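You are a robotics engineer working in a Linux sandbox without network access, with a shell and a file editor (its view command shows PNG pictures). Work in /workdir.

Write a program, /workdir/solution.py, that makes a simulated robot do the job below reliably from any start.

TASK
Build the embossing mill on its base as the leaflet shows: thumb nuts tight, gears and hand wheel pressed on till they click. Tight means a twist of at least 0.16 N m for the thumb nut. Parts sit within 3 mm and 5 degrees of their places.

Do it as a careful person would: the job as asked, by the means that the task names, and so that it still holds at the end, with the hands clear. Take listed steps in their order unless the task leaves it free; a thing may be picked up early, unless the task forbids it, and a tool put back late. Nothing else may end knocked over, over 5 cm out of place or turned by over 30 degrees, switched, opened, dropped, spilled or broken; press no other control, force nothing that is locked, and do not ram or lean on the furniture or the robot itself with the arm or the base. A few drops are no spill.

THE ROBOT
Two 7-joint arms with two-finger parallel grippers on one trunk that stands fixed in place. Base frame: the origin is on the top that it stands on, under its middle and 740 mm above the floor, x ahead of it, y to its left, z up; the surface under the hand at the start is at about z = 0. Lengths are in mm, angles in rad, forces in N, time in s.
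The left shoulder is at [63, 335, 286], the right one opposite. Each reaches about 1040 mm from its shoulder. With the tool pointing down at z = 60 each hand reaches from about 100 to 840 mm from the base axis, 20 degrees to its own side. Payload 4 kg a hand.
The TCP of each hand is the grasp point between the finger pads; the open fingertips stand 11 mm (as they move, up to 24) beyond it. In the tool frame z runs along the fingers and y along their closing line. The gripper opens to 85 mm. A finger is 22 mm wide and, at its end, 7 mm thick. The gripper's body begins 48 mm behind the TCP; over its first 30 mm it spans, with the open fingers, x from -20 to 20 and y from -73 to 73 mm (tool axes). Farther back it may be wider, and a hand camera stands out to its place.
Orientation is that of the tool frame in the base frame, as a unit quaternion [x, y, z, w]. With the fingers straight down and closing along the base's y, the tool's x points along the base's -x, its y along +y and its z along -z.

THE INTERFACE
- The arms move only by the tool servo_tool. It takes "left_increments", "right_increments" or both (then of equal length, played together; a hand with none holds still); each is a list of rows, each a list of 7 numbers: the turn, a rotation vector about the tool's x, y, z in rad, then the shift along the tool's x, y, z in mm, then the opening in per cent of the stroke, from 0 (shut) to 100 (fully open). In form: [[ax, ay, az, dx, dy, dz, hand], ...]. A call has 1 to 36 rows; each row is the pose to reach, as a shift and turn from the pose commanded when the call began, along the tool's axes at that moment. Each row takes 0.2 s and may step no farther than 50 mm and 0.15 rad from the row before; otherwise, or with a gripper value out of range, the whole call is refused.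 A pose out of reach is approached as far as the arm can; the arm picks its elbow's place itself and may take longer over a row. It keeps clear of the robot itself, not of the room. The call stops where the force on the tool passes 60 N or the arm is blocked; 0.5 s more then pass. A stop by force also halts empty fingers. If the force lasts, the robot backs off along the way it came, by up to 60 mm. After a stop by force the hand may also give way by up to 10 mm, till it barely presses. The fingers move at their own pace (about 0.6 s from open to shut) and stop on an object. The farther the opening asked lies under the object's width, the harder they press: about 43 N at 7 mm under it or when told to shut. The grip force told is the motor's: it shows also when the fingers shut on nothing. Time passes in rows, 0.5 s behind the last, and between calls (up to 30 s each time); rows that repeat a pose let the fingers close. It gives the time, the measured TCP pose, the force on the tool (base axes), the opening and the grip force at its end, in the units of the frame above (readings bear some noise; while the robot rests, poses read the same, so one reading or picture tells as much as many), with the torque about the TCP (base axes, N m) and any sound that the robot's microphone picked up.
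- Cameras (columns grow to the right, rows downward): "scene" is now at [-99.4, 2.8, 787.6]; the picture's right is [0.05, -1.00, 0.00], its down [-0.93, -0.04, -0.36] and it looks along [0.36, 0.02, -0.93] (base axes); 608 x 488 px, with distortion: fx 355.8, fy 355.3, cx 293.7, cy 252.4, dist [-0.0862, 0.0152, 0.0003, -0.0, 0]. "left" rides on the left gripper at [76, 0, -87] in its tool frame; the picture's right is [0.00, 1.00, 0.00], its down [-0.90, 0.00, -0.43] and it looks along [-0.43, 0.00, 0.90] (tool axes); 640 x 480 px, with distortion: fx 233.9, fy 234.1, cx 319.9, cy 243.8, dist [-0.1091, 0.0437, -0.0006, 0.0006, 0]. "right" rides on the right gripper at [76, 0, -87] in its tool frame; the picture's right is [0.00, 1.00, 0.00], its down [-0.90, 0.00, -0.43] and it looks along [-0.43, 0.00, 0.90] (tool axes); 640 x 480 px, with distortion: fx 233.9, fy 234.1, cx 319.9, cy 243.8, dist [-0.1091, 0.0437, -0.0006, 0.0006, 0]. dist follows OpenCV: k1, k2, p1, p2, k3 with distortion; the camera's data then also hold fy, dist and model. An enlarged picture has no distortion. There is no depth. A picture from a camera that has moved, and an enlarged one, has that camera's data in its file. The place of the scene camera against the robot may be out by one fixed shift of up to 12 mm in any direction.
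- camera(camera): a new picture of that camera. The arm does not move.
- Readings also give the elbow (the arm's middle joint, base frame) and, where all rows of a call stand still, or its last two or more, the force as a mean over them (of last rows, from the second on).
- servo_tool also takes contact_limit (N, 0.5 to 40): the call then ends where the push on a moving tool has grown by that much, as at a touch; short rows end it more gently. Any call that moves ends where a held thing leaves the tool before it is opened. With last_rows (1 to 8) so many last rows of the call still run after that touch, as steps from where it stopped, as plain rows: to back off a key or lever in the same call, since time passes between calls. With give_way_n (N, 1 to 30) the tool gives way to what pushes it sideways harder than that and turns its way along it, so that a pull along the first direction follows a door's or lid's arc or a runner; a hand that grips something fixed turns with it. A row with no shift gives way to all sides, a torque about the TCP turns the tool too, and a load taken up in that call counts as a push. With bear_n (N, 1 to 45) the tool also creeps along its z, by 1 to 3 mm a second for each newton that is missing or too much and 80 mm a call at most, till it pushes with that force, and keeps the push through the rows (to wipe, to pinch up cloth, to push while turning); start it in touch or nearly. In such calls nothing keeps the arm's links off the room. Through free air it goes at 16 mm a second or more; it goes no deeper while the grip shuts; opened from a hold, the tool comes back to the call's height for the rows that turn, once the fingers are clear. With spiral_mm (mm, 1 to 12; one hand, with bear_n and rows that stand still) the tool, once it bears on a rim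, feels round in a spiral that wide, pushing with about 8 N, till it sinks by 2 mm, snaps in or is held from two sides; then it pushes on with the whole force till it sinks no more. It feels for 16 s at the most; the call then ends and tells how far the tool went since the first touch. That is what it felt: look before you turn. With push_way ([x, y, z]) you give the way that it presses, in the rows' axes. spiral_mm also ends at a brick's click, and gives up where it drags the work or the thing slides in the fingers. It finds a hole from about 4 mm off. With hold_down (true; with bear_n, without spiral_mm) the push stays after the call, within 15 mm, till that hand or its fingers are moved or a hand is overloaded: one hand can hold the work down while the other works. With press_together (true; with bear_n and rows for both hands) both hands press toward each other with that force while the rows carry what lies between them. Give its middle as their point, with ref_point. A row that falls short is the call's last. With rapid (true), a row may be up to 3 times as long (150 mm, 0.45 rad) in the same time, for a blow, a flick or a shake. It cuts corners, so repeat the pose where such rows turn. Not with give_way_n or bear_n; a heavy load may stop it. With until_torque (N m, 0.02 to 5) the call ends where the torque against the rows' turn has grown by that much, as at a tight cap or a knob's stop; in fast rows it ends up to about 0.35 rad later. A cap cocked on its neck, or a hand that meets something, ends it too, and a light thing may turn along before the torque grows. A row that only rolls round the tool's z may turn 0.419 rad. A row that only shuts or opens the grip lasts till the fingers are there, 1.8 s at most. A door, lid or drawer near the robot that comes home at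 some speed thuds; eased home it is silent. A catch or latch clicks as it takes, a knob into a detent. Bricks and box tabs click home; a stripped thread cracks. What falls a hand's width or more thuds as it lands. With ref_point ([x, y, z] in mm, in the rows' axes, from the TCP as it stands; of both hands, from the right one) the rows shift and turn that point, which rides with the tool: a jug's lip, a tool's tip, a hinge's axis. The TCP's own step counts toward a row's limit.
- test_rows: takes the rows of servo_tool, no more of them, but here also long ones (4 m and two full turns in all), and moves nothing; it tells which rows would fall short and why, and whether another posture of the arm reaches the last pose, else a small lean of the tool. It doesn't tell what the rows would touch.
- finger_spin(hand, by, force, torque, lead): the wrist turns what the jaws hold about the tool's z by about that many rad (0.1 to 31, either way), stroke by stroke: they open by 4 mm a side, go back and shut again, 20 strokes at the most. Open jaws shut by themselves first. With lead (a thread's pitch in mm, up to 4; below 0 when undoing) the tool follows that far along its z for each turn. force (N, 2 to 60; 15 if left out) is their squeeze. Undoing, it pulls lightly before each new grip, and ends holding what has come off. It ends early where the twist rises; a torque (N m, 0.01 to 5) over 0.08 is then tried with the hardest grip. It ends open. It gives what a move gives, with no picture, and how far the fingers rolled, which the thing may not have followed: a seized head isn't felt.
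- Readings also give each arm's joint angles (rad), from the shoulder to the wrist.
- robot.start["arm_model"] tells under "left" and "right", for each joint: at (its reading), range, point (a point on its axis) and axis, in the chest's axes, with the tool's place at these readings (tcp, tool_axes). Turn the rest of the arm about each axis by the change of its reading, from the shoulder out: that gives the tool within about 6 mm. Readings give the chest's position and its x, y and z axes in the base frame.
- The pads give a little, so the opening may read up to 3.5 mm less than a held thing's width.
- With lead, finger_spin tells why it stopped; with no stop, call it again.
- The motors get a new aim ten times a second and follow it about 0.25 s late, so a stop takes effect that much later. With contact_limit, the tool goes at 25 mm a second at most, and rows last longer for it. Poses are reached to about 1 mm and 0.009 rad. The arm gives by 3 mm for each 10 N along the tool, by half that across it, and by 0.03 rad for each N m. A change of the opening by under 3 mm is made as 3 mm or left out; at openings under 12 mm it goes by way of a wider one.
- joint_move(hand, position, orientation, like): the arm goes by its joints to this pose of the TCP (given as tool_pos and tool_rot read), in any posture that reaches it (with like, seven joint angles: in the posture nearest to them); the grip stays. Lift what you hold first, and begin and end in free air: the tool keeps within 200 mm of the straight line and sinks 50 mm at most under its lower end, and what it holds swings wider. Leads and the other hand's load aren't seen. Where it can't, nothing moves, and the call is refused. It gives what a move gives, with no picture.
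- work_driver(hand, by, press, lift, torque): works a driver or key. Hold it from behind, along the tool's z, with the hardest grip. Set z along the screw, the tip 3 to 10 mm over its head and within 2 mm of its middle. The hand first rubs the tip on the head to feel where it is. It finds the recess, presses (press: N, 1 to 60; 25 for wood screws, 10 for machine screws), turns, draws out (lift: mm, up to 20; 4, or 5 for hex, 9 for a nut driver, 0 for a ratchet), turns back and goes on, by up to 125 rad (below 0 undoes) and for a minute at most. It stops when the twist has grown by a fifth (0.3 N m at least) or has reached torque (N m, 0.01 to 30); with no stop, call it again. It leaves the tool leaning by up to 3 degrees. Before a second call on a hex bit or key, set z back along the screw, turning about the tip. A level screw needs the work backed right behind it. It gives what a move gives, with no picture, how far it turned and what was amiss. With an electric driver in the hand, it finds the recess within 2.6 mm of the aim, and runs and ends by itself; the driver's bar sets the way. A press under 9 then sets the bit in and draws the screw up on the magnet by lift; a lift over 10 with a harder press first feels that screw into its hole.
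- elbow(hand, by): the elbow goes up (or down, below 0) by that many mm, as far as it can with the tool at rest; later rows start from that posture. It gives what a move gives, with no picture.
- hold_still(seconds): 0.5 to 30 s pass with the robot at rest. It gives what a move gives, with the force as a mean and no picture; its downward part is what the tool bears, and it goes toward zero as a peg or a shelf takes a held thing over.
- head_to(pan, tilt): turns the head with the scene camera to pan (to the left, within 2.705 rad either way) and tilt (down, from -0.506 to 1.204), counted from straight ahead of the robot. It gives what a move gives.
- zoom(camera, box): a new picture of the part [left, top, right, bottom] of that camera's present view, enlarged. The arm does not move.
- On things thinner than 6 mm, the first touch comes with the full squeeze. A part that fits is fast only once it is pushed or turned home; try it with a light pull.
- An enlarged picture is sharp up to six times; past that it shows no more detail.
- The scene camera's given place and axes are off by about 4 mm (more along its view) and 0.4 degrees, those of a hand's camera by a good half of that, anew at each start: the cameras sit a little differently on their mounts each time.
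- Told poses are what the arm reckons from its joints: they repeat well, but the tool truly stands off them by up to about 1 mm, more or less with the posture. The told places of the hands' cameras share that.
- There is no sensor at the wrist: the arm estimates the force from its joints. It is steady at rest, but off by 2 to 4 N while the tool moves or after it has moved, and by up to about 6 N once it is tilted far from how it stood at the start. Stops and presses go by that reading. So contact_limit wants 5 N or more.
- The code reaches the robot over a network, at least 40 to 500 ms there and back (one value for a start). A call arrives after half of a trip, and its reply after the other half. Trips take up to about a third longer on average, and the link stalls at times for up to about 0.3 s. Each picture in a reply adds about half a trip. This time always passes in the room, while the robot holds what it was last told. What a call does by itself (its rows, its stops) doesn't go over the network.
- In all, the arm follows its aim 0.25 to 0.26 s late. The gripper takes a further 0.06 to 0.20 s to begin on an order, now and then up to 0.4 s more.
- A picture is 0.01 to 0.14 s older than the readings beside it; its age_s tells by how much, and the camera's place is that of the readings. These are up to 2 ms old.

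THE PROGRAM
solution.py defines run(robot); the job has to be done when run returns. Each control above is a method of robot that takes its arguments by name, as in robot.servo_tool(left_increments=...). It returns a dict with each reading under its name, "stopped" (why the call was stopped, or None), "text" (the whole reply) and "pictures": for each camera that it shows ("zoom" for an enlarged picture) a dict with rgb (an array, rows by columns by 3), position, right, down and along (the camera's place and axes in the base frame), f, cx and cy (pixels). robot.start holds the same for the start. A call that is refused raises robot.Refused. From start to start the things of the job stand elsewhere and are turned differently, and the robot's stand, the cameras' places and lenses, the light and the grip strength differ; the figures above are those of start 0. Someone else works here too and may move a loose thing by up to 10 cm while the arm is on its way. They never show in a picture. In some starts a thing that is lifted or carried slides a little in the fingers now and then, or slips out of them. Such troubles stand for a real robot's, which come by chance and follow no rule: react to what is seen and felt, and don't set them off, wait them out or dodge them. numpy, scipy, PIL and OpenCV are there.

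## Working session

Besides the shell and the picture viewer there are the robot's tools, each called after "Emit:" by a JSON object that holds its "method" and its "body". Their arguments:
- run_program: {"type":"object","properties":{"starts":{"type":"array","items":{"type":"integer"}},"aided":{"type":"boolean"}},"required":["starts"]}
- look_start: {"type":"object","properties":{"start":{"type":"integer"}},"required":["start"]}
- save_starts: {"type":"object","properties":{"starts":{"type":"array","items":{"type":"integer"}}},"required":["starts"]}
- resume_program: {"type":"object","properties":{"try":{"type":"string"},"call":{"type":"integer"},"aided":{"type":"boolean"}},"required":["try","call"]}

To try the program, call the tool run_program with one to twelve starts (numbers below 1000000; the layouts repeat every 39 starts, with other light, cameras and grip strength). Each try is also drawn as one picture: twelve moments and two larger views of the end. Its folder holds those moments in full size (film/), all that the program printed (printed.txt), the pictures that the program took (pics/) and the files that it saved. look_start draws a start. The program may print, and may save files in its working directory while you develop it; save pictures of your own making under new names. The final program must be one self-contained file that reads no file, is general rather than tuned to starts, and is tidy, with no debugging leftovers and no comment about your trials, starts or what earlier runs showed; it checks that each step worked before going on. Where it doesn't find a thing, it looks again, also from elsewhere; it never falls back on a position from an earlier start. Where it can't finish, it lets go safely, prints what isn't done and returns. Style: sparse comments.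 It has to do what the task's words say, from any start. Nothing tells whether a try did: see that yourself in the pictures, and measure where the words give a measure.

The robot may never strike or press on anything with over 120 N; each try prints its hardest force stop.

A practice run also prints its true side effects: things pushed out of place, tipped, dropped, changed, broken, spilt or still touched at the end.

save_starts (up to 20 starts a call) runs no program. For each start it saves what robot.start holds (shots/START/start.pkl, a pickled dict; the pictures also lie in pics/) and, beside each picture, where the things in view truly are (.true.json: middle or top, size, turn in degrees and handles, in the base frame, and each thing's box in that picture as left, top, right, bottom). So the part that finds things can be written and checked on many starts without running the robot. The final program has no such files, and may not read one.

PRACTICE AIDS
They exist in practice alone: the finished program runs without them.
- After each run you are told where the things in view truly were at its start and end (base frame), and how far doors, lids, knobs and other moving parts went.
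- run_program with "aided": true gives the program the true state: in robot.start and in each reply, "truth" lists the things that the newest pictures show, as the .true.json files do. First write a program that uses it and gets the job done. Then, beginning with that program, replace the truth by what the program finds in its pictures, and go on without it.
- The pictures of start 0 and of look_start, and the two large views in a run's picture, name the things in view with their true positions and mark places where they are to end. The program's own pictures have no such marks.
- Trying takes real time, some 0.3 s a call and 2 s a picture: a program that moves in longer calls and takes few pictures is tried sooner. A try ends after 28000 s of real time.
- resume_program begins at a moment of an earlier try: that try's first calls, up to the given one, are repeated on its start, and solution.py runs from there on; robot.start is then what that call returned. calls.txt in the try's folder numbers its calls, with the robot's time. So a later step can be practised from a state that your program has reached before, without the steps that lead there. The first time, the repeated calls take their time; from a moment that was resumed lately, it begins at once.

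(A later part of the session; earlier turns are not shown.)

```bash
cd /workdir; cat src/60_world.py src/70_motion.py
```

```text
# ---------------------------------------------------------------- what stands where

class Thing:
    def __init__(self, kind, pose, eye=None):
        self.kind, self.pose, self.eye = kind, pose, eye
        self.seat, self.score = None, 0.0

    @property
    def body(self):
        return self.kind.shape, self.pose

    @property
    def middle(self):
        return carry(self.pose, self.kind.shape.mid)

    @property
    def points(self):
        return carry(self.pose, self.kind.shape.skin)

    def overlap(self, bodies):
        return -distances(np.vstack([self.points, self.middle]), bodies, 1).min()

    def in_line_with(self, other):
        """The share of this thing's picture that the other one covers, in front of it or behind."""
        beyond = self.eye + 2 * (self.points[::5] - self.eye)
        return other.kind.shape.hides(carry(inv(other.pose), beyond), carry(inv(other.pose), self.eye), 0).mean()


def lying(views, kind, pose, spread, others=()):
    """The pose of a thing on the bench, moved onto its edges."""
    reaches = [r for r in (6, 4, 2.5) if r <= spread] + [2, 1.5, 1, 0.7]
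    return fit_pose(views, kind.shape, pose, [spread, spread, 0.6, 0.003, 0.003, 0.15], reaches, others=others)


def base_in(view, guess):
    """The base's pose by one view alone, and how well it fits."""
    found = []
    for way in (0 * X, X, -X, Y, -Y):
        pose = fit_pose([view], BASE.shape, guess @ shift(7 * way), [10, 10, 4, 0.008, 0.008, 0.02], [9, 7, 5, 4, 3, 2, 1.5, 1, 0.6])
        found.append((edge_score(view, BASE.shape, pose)[0], pose))
    return max(found, key=lambda f: f[0])


def hand_eye(views, mill):
    """The correction of the camera's seat and the base's pose that bring the views to agree, if three of them do."""
    start = shift(*mill[:2, 3], 0) @ turn(Z * rotvec(mill)[2])
    sigma = np.array([12, 12, 0.4, 0.001, 0.001, 0.03, 3, 3, 4, 0.006, 0.006, 0.006])

    def expected(view, x):
        return view.told @ inv(nudge(x[6:])) @ inv(view.told) @ start @ nudge(x[:6])

    def miss(view, pose, x):
        local, change = carry(inv(view.told) @ pose, 40 * Z), inv(view.told) @ pose @ inv(expected(view, x)) @ view.told
        return np.r_[(carry(change, local) - local) / (0.6, 0.6, 0.8), rotvec(change) / 0.002]

    seen = [(view, *base_in(view, start)) for view in views]
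    good = [(view, pose) for view, score, pose in seen if score > max(0.45, 0.8 * max(s[1] for s in seen))]
    x = sigma * least_squares(lambda u: np.concatenate([u] + [miss(*g, u * sigma) for g in good]), 0 * sigma, loss='soft_l1', f_scale=2).x
    if sum(np.abs(miss(*g, x)).max() < 4 for g in good) >= 3:
        return nudge(x[6:]), start @ nudge(x[:6])


class World:
    def __init__(self, pan):
        self.mast, self.room, self.furniture, self.things = mast(pan), [], [], []
        self.mill, self.bench = np.eye(4), np.array([[-300, -800], [900, 800]])

    def over_bench(self, points, margin=0.0):
        local = carry(inv(self.mill), points)[..., :2]
        return ((local > self.bench[0] + margin) & (local < self.bench[1] - margin)).all(-1)

    @property
    def loose(self):
        return [t for t in self.things if t.seat is None]

    @property
    def built(self):
        return [(BASE.shape, self.mill)] + [t.body for t in self.things if t.seat is not None]

    def spots(self, step, margin):
        return carry(self.mill, [(x, y, 10) for x in spaced(*self.bench[:, 0] + (margin, -margin), step)
                                 for y in spaced(*self.bench[:, 1] + (margin, -margin), step)])

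    def known(self, kind):
        return [t for t in self.loose if t.kind is kind]

    def forget(self, thing):
        self.things = [t for t in self.things if t is not thing]

    def wanted(self, kind):
        return sum(len(seats) for k, seats in STEPS if k is kind) - sum(t.kind is kind and t.seat is not None for t in self.things)

    def obstacles(self, but=None):
        return self.room + self.mast + self.furniture + [(BASE.shape, self.mill)] + [t.body for t in self.things if t is not but]

    def find_base(self, view):
        colours = Colours(view, self.over_bench)
        found = []
        for _, pose in colours.matches(BASE, np.eye(4), 300 * X, 500)[:4]:
            pose = fit_pose([view], BASE.shape, pose, [8, 8, 8, 0.005, 0.005, 0.1], [8, 6, 4, 3, 2])
            found.append((colours.score(BASE, pose)[0] + edge_score(view, BASE.shape, pose)[0], pose))
        score, pose = max(found, key=lambda f: f[0], default=(0, None))
        if score < 0.8:
            raise Trouble('the base is not to be seen')
        return pose

    def face_triangle(self, views):
        patch = (TRIANGLE + TRIANGLE.mean(0)) / 2
        redness = [max(shades(v.sample(v.project(carry(self.mill @ T, patch))[None]))[..., 1].mean() for v in views) for T in HALF_TURN]
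        self.mill = self.mill @ HALF_TURN[int(np.argmax(redness))]

    def find_room(self, view):
        """The bench's edges, the walls behind it and beside the gears, and the leaflet that leans behind the mill."""
        self.bench = np.array([[-500, -900], [700, 900]])
        colours = Colours(view, self.over_bench)
        blue = cv2.erode(np.uint8((colours.fits['bench'] * colours.free(0)) > 0.8), np.ones((3, 3), np.uint8))
        _, labels, stats, _ = cv2.connectedComponentsWithStats(blue)
        rows, columns = np.nonzero(np.isin(labels, 1 + np.flatnonzero(stats[1:, 4] > 0.15 * stats[1:, 4].max())))
        spots = carry(inv(self.mill), view.ground(np.c_[columns, rows], self.mill[2, 3]))[:, :2]
        self.set_room(np.percentile(spots, [0.15, 99.85], axis=0) + [[-5], [5]])
        rim = np.array([(0, y, 0) for y in spaced(-205, 205, 10)] + [(0, y, z) for y in (-210, 210) for z in spaced(5, 125, 6)])
        out = np.where(rim[:, 2:] == 0, -Z, np.sign(rim[:, 1:2]) * Y)
        known = colours.free(0)
        bare = colours.fits['bench'] * known + 0.5 * (1 - known)

        def contrast(T):
            pixels = np.float32(view.project(carry(T, [rim + 6 * out, rim - 6 * out])))
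            return np.subtract(*cv2.remap(bare, pixels, None, cv2.INTER_LINEAR).mean(1))

        places = [self.mill @ shift(x, y, 0) @ turn(Y * pi / 6) for x in range(200, 320, 4) for y in range(-160, 161, 4)]
        self.furniture = [(LEAFLET, max(places, key=contrast))]

    def set_room(self, bench):
        self.bench = (front, right), (back, left) = bench
        walls = [((back, back + 500), 2000, 2000), (2000, (right - 500, right), 2000)]
        next_bench = [((200, back), (left + 40, 2000), (0, 290)), ((front, back), (left + 20, 2000), (0, 60))]
        self.room = [(block(*bounds), self.mill) for bounds in walls + next_bench]

    def candidates(self, view, near, reach, fallen):
        colours, found = Colours(view, functools.partial(self.over_bench, margin=8)), []
        fixed = self.furniture + self.mast[:1] + self.built
        for kind in (k for k, _ in STEPS if self.wanted(k)):
            rests = kind.rests if kind in fallen else kind.rests[:1]
            guesses = sorted((m for rest in rests for m in colours.matches(kind, rest, near, reach)), key=lambda m: -m[0])
            guesses = [pose @ T for _, pose in guesses[:(self.wanted(kind) + 2) * len(rests)] for T in kind.lookalikes]
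            guesses += [t.pose for t in self.loose if t.kind is kind]
            for pose in guesses:
                if norm((carry(pose, kind.shape.mid) - near)[:2]) > reach or np.less(colours.score(kind, pose), (0.15, 0.3)).any():
                    continue
                thing = Thing(kind, lying([view], kind, pose, 4), view.eye)
                (colour, share), (edges, _) = colours.score(kind, thing.pose), edge_score(view, *thing.body)
                thing.score = (colour + edges) * min(1, 0.4 + 0.7 * share)
                if colour > 0.3 and edges > 0.3 and thing.overlap(fixed) < 4.4:
                    found.append(thing)
        stale = [t for t in self.loose if norm((t.middle - near)[:2]) < reach - 10 and colours.score(t.kind, t.pose)[1] > 0.7]
        return found, stale

    def update(self, views, near, reach, fallen=()):
        """Takes in the loose things that the views show within reach of a place."""
        results = [self.candidates(view, near, reach, fallen) for view in views]
        seen = []
        for thing in sorted((t for found, _ in results for t in found), key=lambda t: -t.score):
            room = sum(t.kind is thing.kind for t in seen) < self.wanted(thing.kind)
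            if room and thing.score > (1.15 if thing.kind.rest_of(thing.pose) else 0.85) and thing.overlap([t.body for t in seen]) < 3 and all(thing.in_line_with(t) < 0.6 for t in seen):
                seen.append(thing)
        stale = [t for _, gone in results for t in gone]
        keep = [t for t in self.things if t.seat is not None or (t not in stale and t.overlap([s.body for s in seen]) < 3)]
        self.things = keep + seen
        return seen


# ---------------------------------------------------------------- moving and looking

LINK_ROOM, TRAVEL_ROOM, RELEASE_SPARE = 12.0, 15.0, 7.0


class Slipped(Trouble):
    """The held part has left the fingers."""


class Link:
    """The robot, its newest readings and the clicks heard so far."""

    def __init__(self, robot):
        self.robot, self.readings, self.clicks = robot, dict(robot.start), 0

    def __call__(self, control, **arguments):
        try:
            reply = getattr(self.robot, control)(**{k: np.asarray(v).tolist() for k, v in arguments.items()})
        except self.robot.Refused as refusal:
            raise Trouble(f'{control} was refused: {refusal}')
        self.readings.update(reply)
        self.clicks += any(word in str(reply.get('heard')) for word in ('click', 'snap'))
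        return reply


class Camera:
    def __init__(self, link, name):
        picture = link.readings['pictures'][name]
        self.link, self.name, self.mount, self.correction = link, name, camera_frame(picture), np.eye(4)
        self.matrix = np.array([[picture['f'], 0, picture['cx']], [0, picture['fy'], picture['cy']], [0, 0, 1]])
        self.dist, self.size = np.array(picture['dist']), np.array(picture['rgb'].shape[1::-1])

    def view(self, points=None, blockers=(), carrier=np.eye(4)):
        """An enlarged picture that takes in the points as far as it can, or the whole field."""
        lo, hi = np.zeros(2), self.size
        if points is not None:
            local = carry(inv(carrier @ self.mount), points)
            local[:, 2] = np.maximum(local[:, 2], 0.55 * norm(local[:, :2], axis=1))
            pixels = cv2.projectPoints(local, 0 * Z, 0 * Z, self.matrix, self.dist)[0][:, 0]
            lo, hi = np.clip([pixels.min(0), pixels.max(0)], 0, self.size)
            extent = self.size * np.clip(((hi - lo) / self.size).max(), 1 / 6, 1)
            lo = np.clip((lo + hi - extent) / 2, 0, self.size - extent)
            hi = lo + extent
        picture = self.link('zoom', camera=self.name, box=np.r_[lo, hi].astype(int))['pictures']['zoom']
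        return View(picture, self.correction, blockers)


def round_about(centre, radius):
    angles = spaced(0, 2 * pi, 0.5)
    return centre + radius * np.c_[np.cos(angles), np.sin(angles), 0 * angles]


def raised(pose, level):
    return shift(0, 0, max(0.0, level - pose[2, 3])) @ pose


def sweep_room(points, poses, obstacles, limit):
    """The least distance from the obstacles and from the bench top, for points that ride along the poses."""
    cloud = np.vstack([carry(T, points) for T in poses])
    return distances(cloud, obstacles, limit).min(), cloud[:, 2].min()


class Arm:
    def __init__(self, link, side, world):
        start = link.readings
        self.link, self.side, self.world, self.other = link, side, world, None
        self.chain = Chain(start['arm_model'][side], frame(np.array(start['chest axes']).T, start['chest position']))
        self.camera = Camera(link, side)
        self.camera.mount = inv(self.tool) @ self.camera.mount
        self.opening, self.load, self.held, self.parked, self.setbacks = 85.0, None, None, False, []

    def read(self, what):
        return np.array(self.link.readings[f'{self.side}_{what}'])

    @property
    def tool(self):
        return frame(Rotation.from_quat(self.read('tool_rot')).as_matrix(), self.read('tool_pos'))

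    @property
    def q(self):
        return self.read('joint angles')

    @property
    def gap(self):
        return float(np.clip(self.read('finger_gap'), 0, 85))

    def bodies(self):
        return [self.chain.column(), *self.chain.links(self.q), (hand_shape(round(self.gap)), self.tool)]

    def obstacles(self, but=None, whole=True):
        """What this arm has to keep off; unless whole, the other arm is taken to be parked."""
        return self.world.obstacles(but or self.load) + (self.other.bodies() if whole else self.other.chain.stood_up())

    def look(self, points, mill=True):
        blockers = self.bodies() + self.other.bodies() + self.world.mast + self.world.furniture + self.world.built * mill
        return self.camera.view(points, blockers, self.tool)

    def viewpoint(self, target, turned, distance):
        pose = shift(target) @ turned
        return pose @ shift(-self.camera.mount[:3, 3] - distance * unit(Z - 0.25 * X))

    def play(self, poses, opening=None, settle=0, **options):
        """Runs through the poses; tells whether the last was reached. Only with options may the arm stop early."""
        self.opening, self.parked = self.opening if opening is None else min(opening, 85.0), False
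        poses = list(poses) or [self.tool]
        poses += poses[-1:] * settle
        for first in range(0, len(poses), 36):
            steps = [inv(self.tool) @ T for T in poses[first:first + 36]]
            rows = [np.r_[rotvec(T), T[:3, 3], max(self.opening, 0) / 0.85] for T in steps]
            reply = self.link('servo_tool', **{f'{self.side}_increments': rows}, **options)
            self.check_load()
            if reply['stopped']:
                break
        reached = apart(self.tool, poses[-1]) < 4 and angle(self.tool, poses[-1]) < 0.04
        if not reached and not options and (reply['stopped'] or not self.straight(poses[-1], settle=1, contact_limit=20)):
            raise Trouble(f'the {self.side} arm fell short: {reply["stopped"]}')
        return reached and not reply['stopped']

    def check_load(self):
        if self.load is not None:
            self.load.pose = self.tool @ self.held
            if self.gap < self.opening + 3.5:
                name, self.load = self.load.kind.name, None
                raise Slipped(f'the {name} left the fingers')

    def straight(self, *ends, step=45.0, **options):
        return self.play(line(self.tool, *ends, step=step), **options)

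    def grip(self, opening):
        self.play([], opening, contact_limit=40)

    def let_go(self, away):
        self.load = None
        self.grip(self.gap + RELEASE_SPARE)
        self.straight(shift(away) @ self.tool, settle=1)

    def sight_load(self):
        """Finds how the part sits in the fingers, in which it may have slid or turned."""
        kind, tool, found = self.load.kind, self.tool, []
        view = self.look(carry(self.load.pose @ shift(kind.shape.mid), 1.25 * (kind.shape.corners - kind.shape.mid)))
        pads, spins = tool @ shift(0, 0, 15), len(kind.twins) > 4
        for pivot, reach in ((0, 3), (0, 8), (0.15, 6), (-0.15, 6), (0.35, 6), (-0.35, 6)):
            for look in kind.lookalikes if spins else HALF_TURN[:1]:
                def poses(x):
                    return [pads @ nudge(x) @ turn(Y * pivot) @ inv(pads) @ self.load.pose @ look @ turn(Z * x[6])]

                sigma = [reach, 0.3, reach, 0.006, 0.02 * reach, 0.006, 0.1 if spins else 1e-4]
                pose = poses(align([view], kind.shape, poses, sigma, [r for r in (8, 6, 4.5, 3, 2, 1.5, 1, 0.6) if r <= reach]))[0]
                found.append((edge_score(view, kind.shape, pose)[0] - 0.03 * (reach > 3), pose))
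            if max(f[0] for f in found) > 0.6:
                break
        score, pose = max(found, key=lambda f: f[0])
        self.load.pose, self.held = pose, inv(tool) @ pose
        return score

    def room(self, poses, gap):
        return min(sweep_room(hand_shape(round(gap)).skin[::3], poses, self.obstacles(whole=False) + [self.chain.column()], 25))

    def press(self, way, force, opening=None, **options):
        """Pushes along the way with the force; tells how far the tool got."""
        start = self.tool
        self.play([start] * 3, opening, bear_n=force, push_way=way @ start[:3, :3], **options)
        return (self.tool - start)[:3, 3] @ way

    def options(self, first, then, obstacles):
        """Postures at the first pose from which the arm can go straight on through the others, and what each costs."""
        q = self.chain.postures(first)
        if not len(q):
            return q, np.zeros(0)
        track = self.chain.follow(q, line(first, *then, step=60))
        room = self.chain.clearance(track, obstacles).min(1)
        free = room > LINK_ROOM
        return q[free], self.chain.awkward(track[free, -1]) + np.maximum(45 - room[free], 0) / 40

    def travel(self, goal, then=(), opening=None):
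        self.play(Router(self, goal, then, opening or self.gap).rows(), opening, settle=2)

    def park(self):
        """Stands the arm up, above the other one's work and out of the head's view."""
        inward = -np.sign(self.chain.shoulder[1])
        for bearing, lean in itertools.product((0.0, 0.5 * inward, -0.5 * inward), (-0.1, 0.1)):
            if not self.parked:
                q = np.r_[bearing * self.chain.sign[0], lean, 0, 0.9, 0, 1.2, np.clip(self.q[6], -2.2, 2.2)]
                goal = self.chain.fk(q)[0][0]
                if len(self.options(goal, [], self.obstacles())[0]):
                    self.travel(goal)
                    self.parked = True


class Router:
    """Finds rows up, over and down to a goal that keep the hand and the links free and leave the moves after it open."""

    def __init__(self, arm, goal, then, gap):
        self.arm, self.chain, self.goal, self.then = arm, arm.chain, goal, list(then)
        self.obstacles = arm.obstacles()
        self.solid = self.obstacles + [arm.chain.column()]
        self.hand = self.body = np.vstack([hand_shape(round(g)).skin[::5] for g in {arm.gap, gap}])
        if arm.load is not None:
            self.body = np.vstack([self.hand, carry(arm.held, arm.load.kind.shape.skin[::3])])
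        self.least = np.clip(arm.chain.clearance(arm.q, self.obstacles) - 2, -0.5, LINK_ROOM)

    def lifts(self, pose):
        """Poses straight above this one with the hand in the open, and what each costs."""
        found, below = [], pose
        least = min(sweep_room(self.hand, [pose], self.solid, 3)[0] - 2, 1)
        for level in [pose[2, 3]] + [z for z in (90, 120, 150, 200, 250, 320, 420) if z > pose[2, 3] + 10]:
            lifted = raised(pose, level)
            if sweep_room(self.hand, [below] + line(below, lifted, step=20), self.solid, 3)[0] < least:
                break
            room, lowest = sweep_room(self.body, [lifted], self.solid, 20)
            if min(room, lowest) > TRAVEL_ROOM:
                found.append(((level - pose[2, 3]) / 300 + max(70 - lowest, 0) / 25, lifted))
            below = lifted
        return found

    def leg(self, start, q, posture, end=None):
        """Rows that follow the tool as the joints go evenly to the posture; None where the hand would not be free."""
        steps = np.linspace(q, posture, 25)
        T = self.chain.fk(steps)[0]
        rows = np.r_[0, np.cumsum(np.maximum(apart(T[:-1], T[1:]) / 44, angle(T[:-1], T[1:]) / 0.13) + 1e-6)]
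        at = np.linspace(0, rows[-1], 2 * int(rows[-1]) + 3)
        T = self.chain.fk(np.stack([np.interp(at, rows, joint) for joint in steps.T], 1))[0]
        if min(sweep_room(self.body, T[1:-1], self.solid, 20)) > TRAVEL_ROOM - 1:
            return line(start, *T[2:-1:2], T[-1] if end is None else end)

    def follow(self, q, poses):
        track = self.chain.follow(q, poses)[0]
        if self.chain.clearance(track, self.obstacles).min() > self.least:
            return track[-1]

    def attempts(self, nodes, targets):
        """Pairs of a reached place and a target posture: the direct ones, then ones from ever new places on random detours."""
        def cost(node, target):
            return node[0] + target[0] + 0.3 * np.abs(target[1] - node[1]).max()

        yield from sorted(itertools.product(nodes, targets), key=lambda pair: cost(*pair))[:60]
        rng = np.random.default_rng(0)
        for _ in range(500):
            spent, q, start, rows = min((nodes[i] for i in rng.integers(len(nodes), size=2)), key=lambda n: n[0])
            toward = rng.uniform(0, 0.7) * (targets[rng.integers(len(targets))][1] - q)
            step = rng.uniform(0.4, 1.2) * rng.normal((0, -0.1, 0, -0.15, 0, 0.1, 0), (0.5, 0.25, 0.5, 0.25, 0.6, 0.5, 0.6))
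            leg = self.leg(start, q, np.clip(q + toward + step, self.chain.lo + 0.2, self.chain.hi - 0.2))
            q = self.follow(q, leg) if leg else None
            if q is not None:
                nodes.append((spent + len(leg) / 20, q, leg[-1], rows + leg))
                yield nodes[-1], min(targets, key=lambda target: cost(nodes[-1], target) + rng.uniform(0, 1.5))

    def rows(self):
        arm, chain, nodes, targets, found = self.arm, self.chain, [], [], []
        for cost, start in self.lifts(arm.tool):
            q = self.follow(arm.q, line(arm.tool, start))
            if q is not None:
                nodes.append((cost, q, start, line(arm.tool, start)))
        for cost, end in self.lifts(self.goal) if sweep_room(self.hand, [self.goal], self.solid, 3)[0] > 1 else ():
            targets += [(cost + more, q, end) for q, more in zip(*arm.options(end, [self.goal] + self.then, self.obstacles))]
        if not targets:
            raise Trouble(f'the {arm.side} hand has no room')
        for (spent, q, start, rows), (_, posture, end) in self.attempts(nodes or [(0, arm.q, arm.tool, [])], targets):
            leg = self.leg(start, q, posture, end)
            q = None if leg is None else self.follow(q, leg + line(end, self.goal) + line(self.goal, *self.then, step=60))
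            if q is not None:
                awkward, wanted = chain.awkward(np.array([q, posture]))
                found.append((awkward + (len(rows) + len(leg)) / 40, rows + leg + line(end, self.goal)))
                if awkward < wanted + 0.6 or len(found) > 5:
                    break
        if not found:
            raise Trouble(f'the {arm.side} arm has no free way')
        return min(found, key=lambda f: f[0])[1]
```

```bash
cd /workdir; cat src/80_plan.py src/85_fit.py
```

```text
# ---------------------------------------------------------------- choosing a grasp

TILTS = np.radians([0, 10, -10, 20, -20, 29, -29, 37, -37, 45, -45, 53, -53])
SLIDES, BITES = np.array([0, 3, -3, 6, -6, 9, -9, 15, -15, 22, -22, 30, -30.0]), np.array([19, 14, 10, 6, 2.5])
LOOK_HEIGHT, HOVER = 85.0, 9.0
Grasp = collections.namedtuple('Grasp', 'cost pose width centred')
Plan = collections.namedtuple('Plan', 'cost arm thing grasp pick opening seat twin release')


def grasps(kind, pose, thorough):
    """Tool poses, in the part's own frame, that take it from above as it lies; the soundest first."""
    found, back, centre = [], inv(pose), carry(pose, kind.shape.mid)
    floor = max(0.0, carry(pose, kind.shape.corners)[:, 2].min()) + kind.bare
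    for pinch in kind.pinches:
        axis, points = pose[:3, :3] @ pinch.axis, carry(pose, pinch.points)
        if abs(axis[2]) > 0.35:
            continue
        middle, full = points.mean(0), None
        for tilt, y in itertools.product(TILTS, (axis, -axis)):
            z = unit(y * y[2] - Z)
            R = np.c_[np.cross(y, z), y, z] @ turn(Y * tilt)[:3, :3]
            u, _, w = ((points - middle) @ R).T
            under = np.abs(u - SLIDES[:, None]) < 10.6
            first = np.where(under, w, 1e3).min(1)
            lowest = middle[2] + SLIDES * R[2, 0] - 11 * abs(R[2, 0]) - (pinch.width / 2 + 14) * abs(R[2, 1]) - floor
            depth = np.minimum(first[:, None] + BITES, lowest[:, None] / -R[2, 2])
            held = under[:, None] & (w < depth[..., None])
            count = held.sum(-1)
            full = full or count[0, 2]
            mean_u, mean_w = (held @ v / np.maximum(count, 1) for v in (u, w))
            lever = (middle + mean_u[..., None] * R[:, 0] + mean_w[..., None] * R[:, 2] - centre) @ np.cross(y, z)
            cost = abs(tilt) + 1.5 * abs(axis[2]) + np.abs(lever) / 12 + np.abs(mean_u - SLIDES[:, None]) / 20
            cost += np.maximum(8 - (depth - mean_w), 0) / 8 + 1.5 * np.maximum(1 - count / max(full, 1), 0)
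            cost[(count < 0.3 * max(full, 1)) | (depth - mean_w < 1.8) | (np.diff(depth, prepend=np.inf) == 0)] = np.inf
            for i, j in np.argwhere(cost < min(cost.min() + 2.5 - 3 * min(abs(tilt), 0.7) + 9 * thorough, 9)):
                tool = frame(R, middle + SLIDES[i] * R[:, 0] + (depth[i, j] - fingertip(pinch.width)) * R[:, 2])
                found.append(Grasp(cost[i, j], back @ tool, pinch.width, tilt == 0 and i == 0))
    return sorted(found, key=lambda g: g.cost)


class Planner:
    """Weighs ways for one arm to bring one thing to one of several places."""

    def __init__(self, arm, thing, thorough=False):
        self.arm, self.thing, self.kind, self.thorough, self.known = arm, thing, thing.kind, thorough, {}
        self.obstacles = arm.obstacles(but=thing, whole=False)
        self.solid = self.obstacles + [arm.chain.column()]

    def remembered(self, function, pose, grain, *more):
        key = function.__name__, np.round(pose[:3] / (0.02, 0.02, 0.02, grain) + 0.013).astype(int).tobytes(), *more
            self.known[key] = function(pose, *more)

    def strain(self, pose, way):
        """The least cost of a posture that brings the tool down to the pose, the last stretch along the way."""
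        before = shift(way) @ pose
        costs = self.arm.options(raised(before, 120 if self.thorough else 200), [before, pose], self.obstacles)[1]
        setbacks = sum(apart(T, pose) < 40 and angle(T, pose) < 0.5 for T in self.arm.setbacks)
        return costs.min(initial=np.inf) + 1.5 * setbacks if setbacks < 3 else np.inf

    def room(self, poses, gap, more=()):
        room, lowest = sweep_room(hand_shape(round(gap)).skin, poses, self.solid + list(more), 8)
        return room if lowest > 0.5 else -1

    def pick(self, grasp):
        """The cost of taking the thing so, and the opening to come with."""
        tool = self.thing.pose @ grasp.pose
        cost = self.remembered(self.strain, tool, 25, (0, 0, LOOK_HEIGHT))
        if cost == np.inf:
            return cost, None
        best = np.inf, None
        for spare in (16, 8, 5) if self.thorough else (16, 8):
            gap = min(grasp.width + spare, 85)
            room = self.room([tool], gap)
            if room > 1.5 and self.room([shift(0, 0, h) @ tool for h in (0, 5, 10, 18)], gap, [self.thing.body]) > 1.5:
                room = min(room, self.room([shift(0, 0, h) @ tool for h in (10, 22, 36, 55, 80, 110)], gap))
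                if room > 1.5:
                    best = min(best, (cost + 0.2 * max(6 - room, 0) + (16 - spare) / 20, gap), key=lambda b: b[0])
                if room >= 6:
                    break
        return best

    def place(self, tool, width, axis, entry, drop):
        """The cost of leaving the thing with this pose of the tool, and how far short of it the fingers have to let go."""
        axis, gap = np.array(axis), width + RELEASE_SPARE
        strain = self.remembered(self.strain, tool, 25, tuple(np.round(axis * (entry + HOVER)))) if tool[2, 2] < 0.05 else np.inf
        if strain == np.inf or self.room([shift(axis * drop) @ tool], gap) < 1:
            return np.inf, None
        release = 0.0
        while (room := self.room([shift(axis * release) @ tool], gap)) < 1:
            release = min(drop, release + max(1.2 - room, 0.7))
        way = [shift(axis * h) @ tool for h in np.r_[np.arange(release + 8, entry, 16), entry + HOVER]]
        if self.room(way + [shift(0, 0, h) @ way[-1] for h in (25, 60, 110)], gap) < 1:
            return np.inf, None
        return strain + 0.06 * release + 0.1 * max(3 - room, 0), release

    def placing(self, grasp, seats, twins, entry, drop):
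        """The cheapest (cost, seat, twin, release) for a grasp."""
        best = np.inf, None, None, None
        for seat, twin in itertools.product(seats, twins):
            tool = seat @ twin @ grasp.pose
            cost, release = self.remembered(self.place, tool, 0.7, grasp.width, tuple(np.round(seat[:3, 2], 3)), entry, drop)
            cost += 0.3 * abs(tool[2, 1]) + 0.03 * angle(tool, self.thing.pose @ grasp.pose)
            if cost < best[0]:
                best = cost, seat, twin, release
        return best

    def plan(self, seats, twins, entry, drop, bound=np.inf, centred=False):
        best, now = None, self.arm.tool
        ups = np.array([(seat @ twin)[2, :3] for seat in seats for twin in twins])
        for grasp in grasps(self.kind, self.thing.pose, self.thorough):
            if grasp.cost >= bound:
                break
            if not ((ups @ grasp.pose[:3, 2] < 0.05) & (np.abs(ups @ grasp.pose[:3, 1]) < 0.75)).any():
                continue
            tool = self.thing.pose @ grasp.pose
            cost = grasp.cost + 0.1 * angle(now, tool) * (not self.arm.parked)
            if cost >= bound or (centred and not grasp.centred) or self.remembered(self.strain, tool, 25, (0, 0, LOOK_HEIGHT)) == np.inf:
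                continue
            there, *where = self.placing(grasp, seats, twins, entry, drop)
            if cost + there < bound:
                here, opening = self.pick(grasp)
                if cost + there + here < bound:
                    best = Plan(cost + there + here, self.arm, self.thing, grasp, tool, opening, *where)
                    bound = min(best.cost, grasp.cost + 1.0)
        return best


# ---------------------------------------------------------------- seating a part

class Fitting:
    """Slides the held part onto its seat; heights count from there, along the way it comes in."""

    def __init__(self, plan, seat):
        self.plan, self.seat, self.arm, self.thing, self.kind = plan, seat, plan.arm, plan.thing, plan.thing.kind
        self.world, self.place = plan.arm.world, plan.arm.world.mill @ seat

    @property
    def axis(self):
        return self.place[:3, 2]

    @property
    def height(self):
        return (inv(self.place) @ self.arm.tool @ self.arm.held @ inv(self.plan.twin))[2, 3]

    def tool_at(self, height):
        return self.place @ shift(0, 0, height) @ self.plan.twin @ inv(self.arm.held)

    def sight_seat(self):
        """The seat as this hand sees it from here, which takes out the arm's own small errors."""
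        view = self.arm.look(carry(self.world.mill, BASE.shape.corners), mill=False)
        others = self.world.built[1:] + [self.thing.body]
        mill = fit_pose([view], BASE.shape, self.world.mill, [1, 1, 0.7, 0.002, 0.002, 0.004], [2.5, 2, 1.5, 1, 0.6], others=others)
        self.place = mill @ self.seat

    def advance(self, target, slack, step, force):
        """Goes down to the target, feeling round for the way where the part stands on an edge above the slack."""
        for feel in (True, True, False):
            if self.height > target + 1:
                free = self.height > self.kind.entry + 1
                goal = self.tool_at(target) if free else shift(self.axis * (target - self.height)) @ self.arm.tool
                self.arm.straight(*[self.tool_at(self.kind.entry + 0.5)] * bool(free), goal, step=step, contact_limit=force)
            if self.height < slack:
                return True
            if feel:
                self.arm.press(-self.axis, 9, spiral_mm=3)
        return False

    def enter(self):
        end, slack = self.plan.release + 0.4, max(self.plan.release, self.kind.drop) + 2.5
        first = max(end, self.kind.entry - 20)
        return self.advance(first, max(first + 2.5, slack), 4, 8) and self.advance(end, slack, 45, 15)

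    def withdraw(self):
        return self.axis * (self.kind.entry + HOVER - self.height)

    def leave(self):
        self.arm.let_go(self.withdraw())

    def offset(self):
        """How far from its seat the part is seen to be."""
        shape, thing, found = self.kind.shape, self.thing, []
        view = self.arm.look(carry(thing.pose @ shift(shape.mid), 1.4 * (shape.corners - shape.mid)), mill=False)
        others, seated = [body for body in self.world.built if body[1] is not thing.pose], self.place @ self.plan.twin
        for height in (0, 4, 9, 15):
            pose = fit_pose([view], shape, shift(self.axis * height) @ seated, [1, 1, 2, 0.02, 0.02, 0.01], [2.5, 2, 1.5, 1, 0.6], self.place, others)
            found.append((edge_score(view, shape, pose, others)[0] - 0.04 * (height > 0), pose))
        score, pose = max(found, key=lambda f: f[0])
        return score, inv(self.place) @ pose @ inv(self.plan.twin)

    def run(self):
        arm, kind = self.arm, self.kind
        arm.travel(self.tool_at(kind.entry + HOVER), [self.tool_at(self.plan.release)])
        for _ in range(3):
            arm.sight_load()
            self.sight_seat()
            arm.straight(self.tool_at(kind.entry + 4), settle=1)
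            if self.enter():
                break
            arm.straight(shift(self.withdraw()) @ arm.tool, settle=2)
        else:
            raise Trouble(f'the {kind.name} does not go onto its seat')
        self.thing.seat = self.seat
        self.leave()
        self.thing.pose = self.world.mill @ self.seat @ self.plan.twin
        return self.check()

    def check(self):
        self.offset()
        return True


class Screwing(Fitting):
    def enter(self):
        return self.advance(THREAD - 3, THREAD + 3, 3, 6)

    def leave(self):
        arm = self.arm
        arm.press(-self.axis, 5)
        arm.load = None
        for _ in range(8):
            reply = arm.link('finger_spin', hand=arm.side, by=4 * pi, lead=PITCH, torque=TWIST)
            arm.opening = arm.gap
            if reply['stopped']:
                break
        arm.straight(shift(self.withdraw()) @ arm.tool, settle=1)


class Clicking(Fitting):
    """The grip only slides the part on; the fingertips then push on its face till it clicks."""

    def enter(self):
        self.clicks = self.arm.link.clicks
        return self.advance(0, 5, 4, 8)

    def pushes(self):
        """Openings and tool poses, turned as the tool is, that bring the fingertips near the middle of the face; the best first."""
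        turned, face, found = frame(self.arm.tool[:3, :3]), self.kind.shape.solids[0].hi[2], []
        obstacles = self.arm.obstacles()
        for gap, x, y in itertools.product((16, 24, 0), (0, 3, -3, 6, -6), (0, 3, -3, 6, -6)):
            tips = carry(turned, [(side, 0, fingertip(gap)) for side in (-11, 11)])
            leading = np.average(tips, 0, np.exp(-tips @ self.axis))
            pose = shift(carry(self.place, face * Z) + 3.5 * self.axis - leading + np.cross(self.axis, np.cross(carry(turned, (x, y, 0)), self.axis))) @ turned
            room, lowest = sweep_room(hand_shape(gap).skin, [shift(self.axis * h) @ pose for h in (0, 6, 12, 20, 28)], obstacles, 5)
            if room > 1 and lowest > 1:
                found.append((np.hypot(x, y) / 3 + 3 * max(2.2 - room, 0) + 0.02 * abs(gap - 16), gap, pose))
        return [f[1:] for f in sorted(found, key=lambda f: f[0])]

    def check(self):
        arm, link = self.arm, self.arm.link
        for gap, pose in self.pushes()[:6:2]:
            if link.clicks > self.clicks:
                break
            clear = shift(self.axis * (self.kind.shape.box.hi[2] - 6 + 12 * (self.kind is BLUE_GEAR))) @ pose
            arm.straight(shift(self.axis * max((clear - arm.tool)[:3, 3] @ self.axis, 0)) @ arm.tool, clear)
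            arm.grip(gap)
            arm.straight(shift(self.axis * -2) @ pose, step=5, contact_limit=7)
            for force in (24, 35, 45):
                if link.clicks == self.clicks:
                    arm.press(-self.axis, force)
            arm.straight(shift(self.axis * ((clear - arm.tool)[:3, 3] @ self.axis)) @ arm.tool, settle=1, contact_limit=40)
        return link.clicks > self.clicks


FITTINGS = {NUT: Screwing, YELLOW_GEAR: Clicking, BLUE_GEAR: Clicking, WHEEL: Clicking}
```

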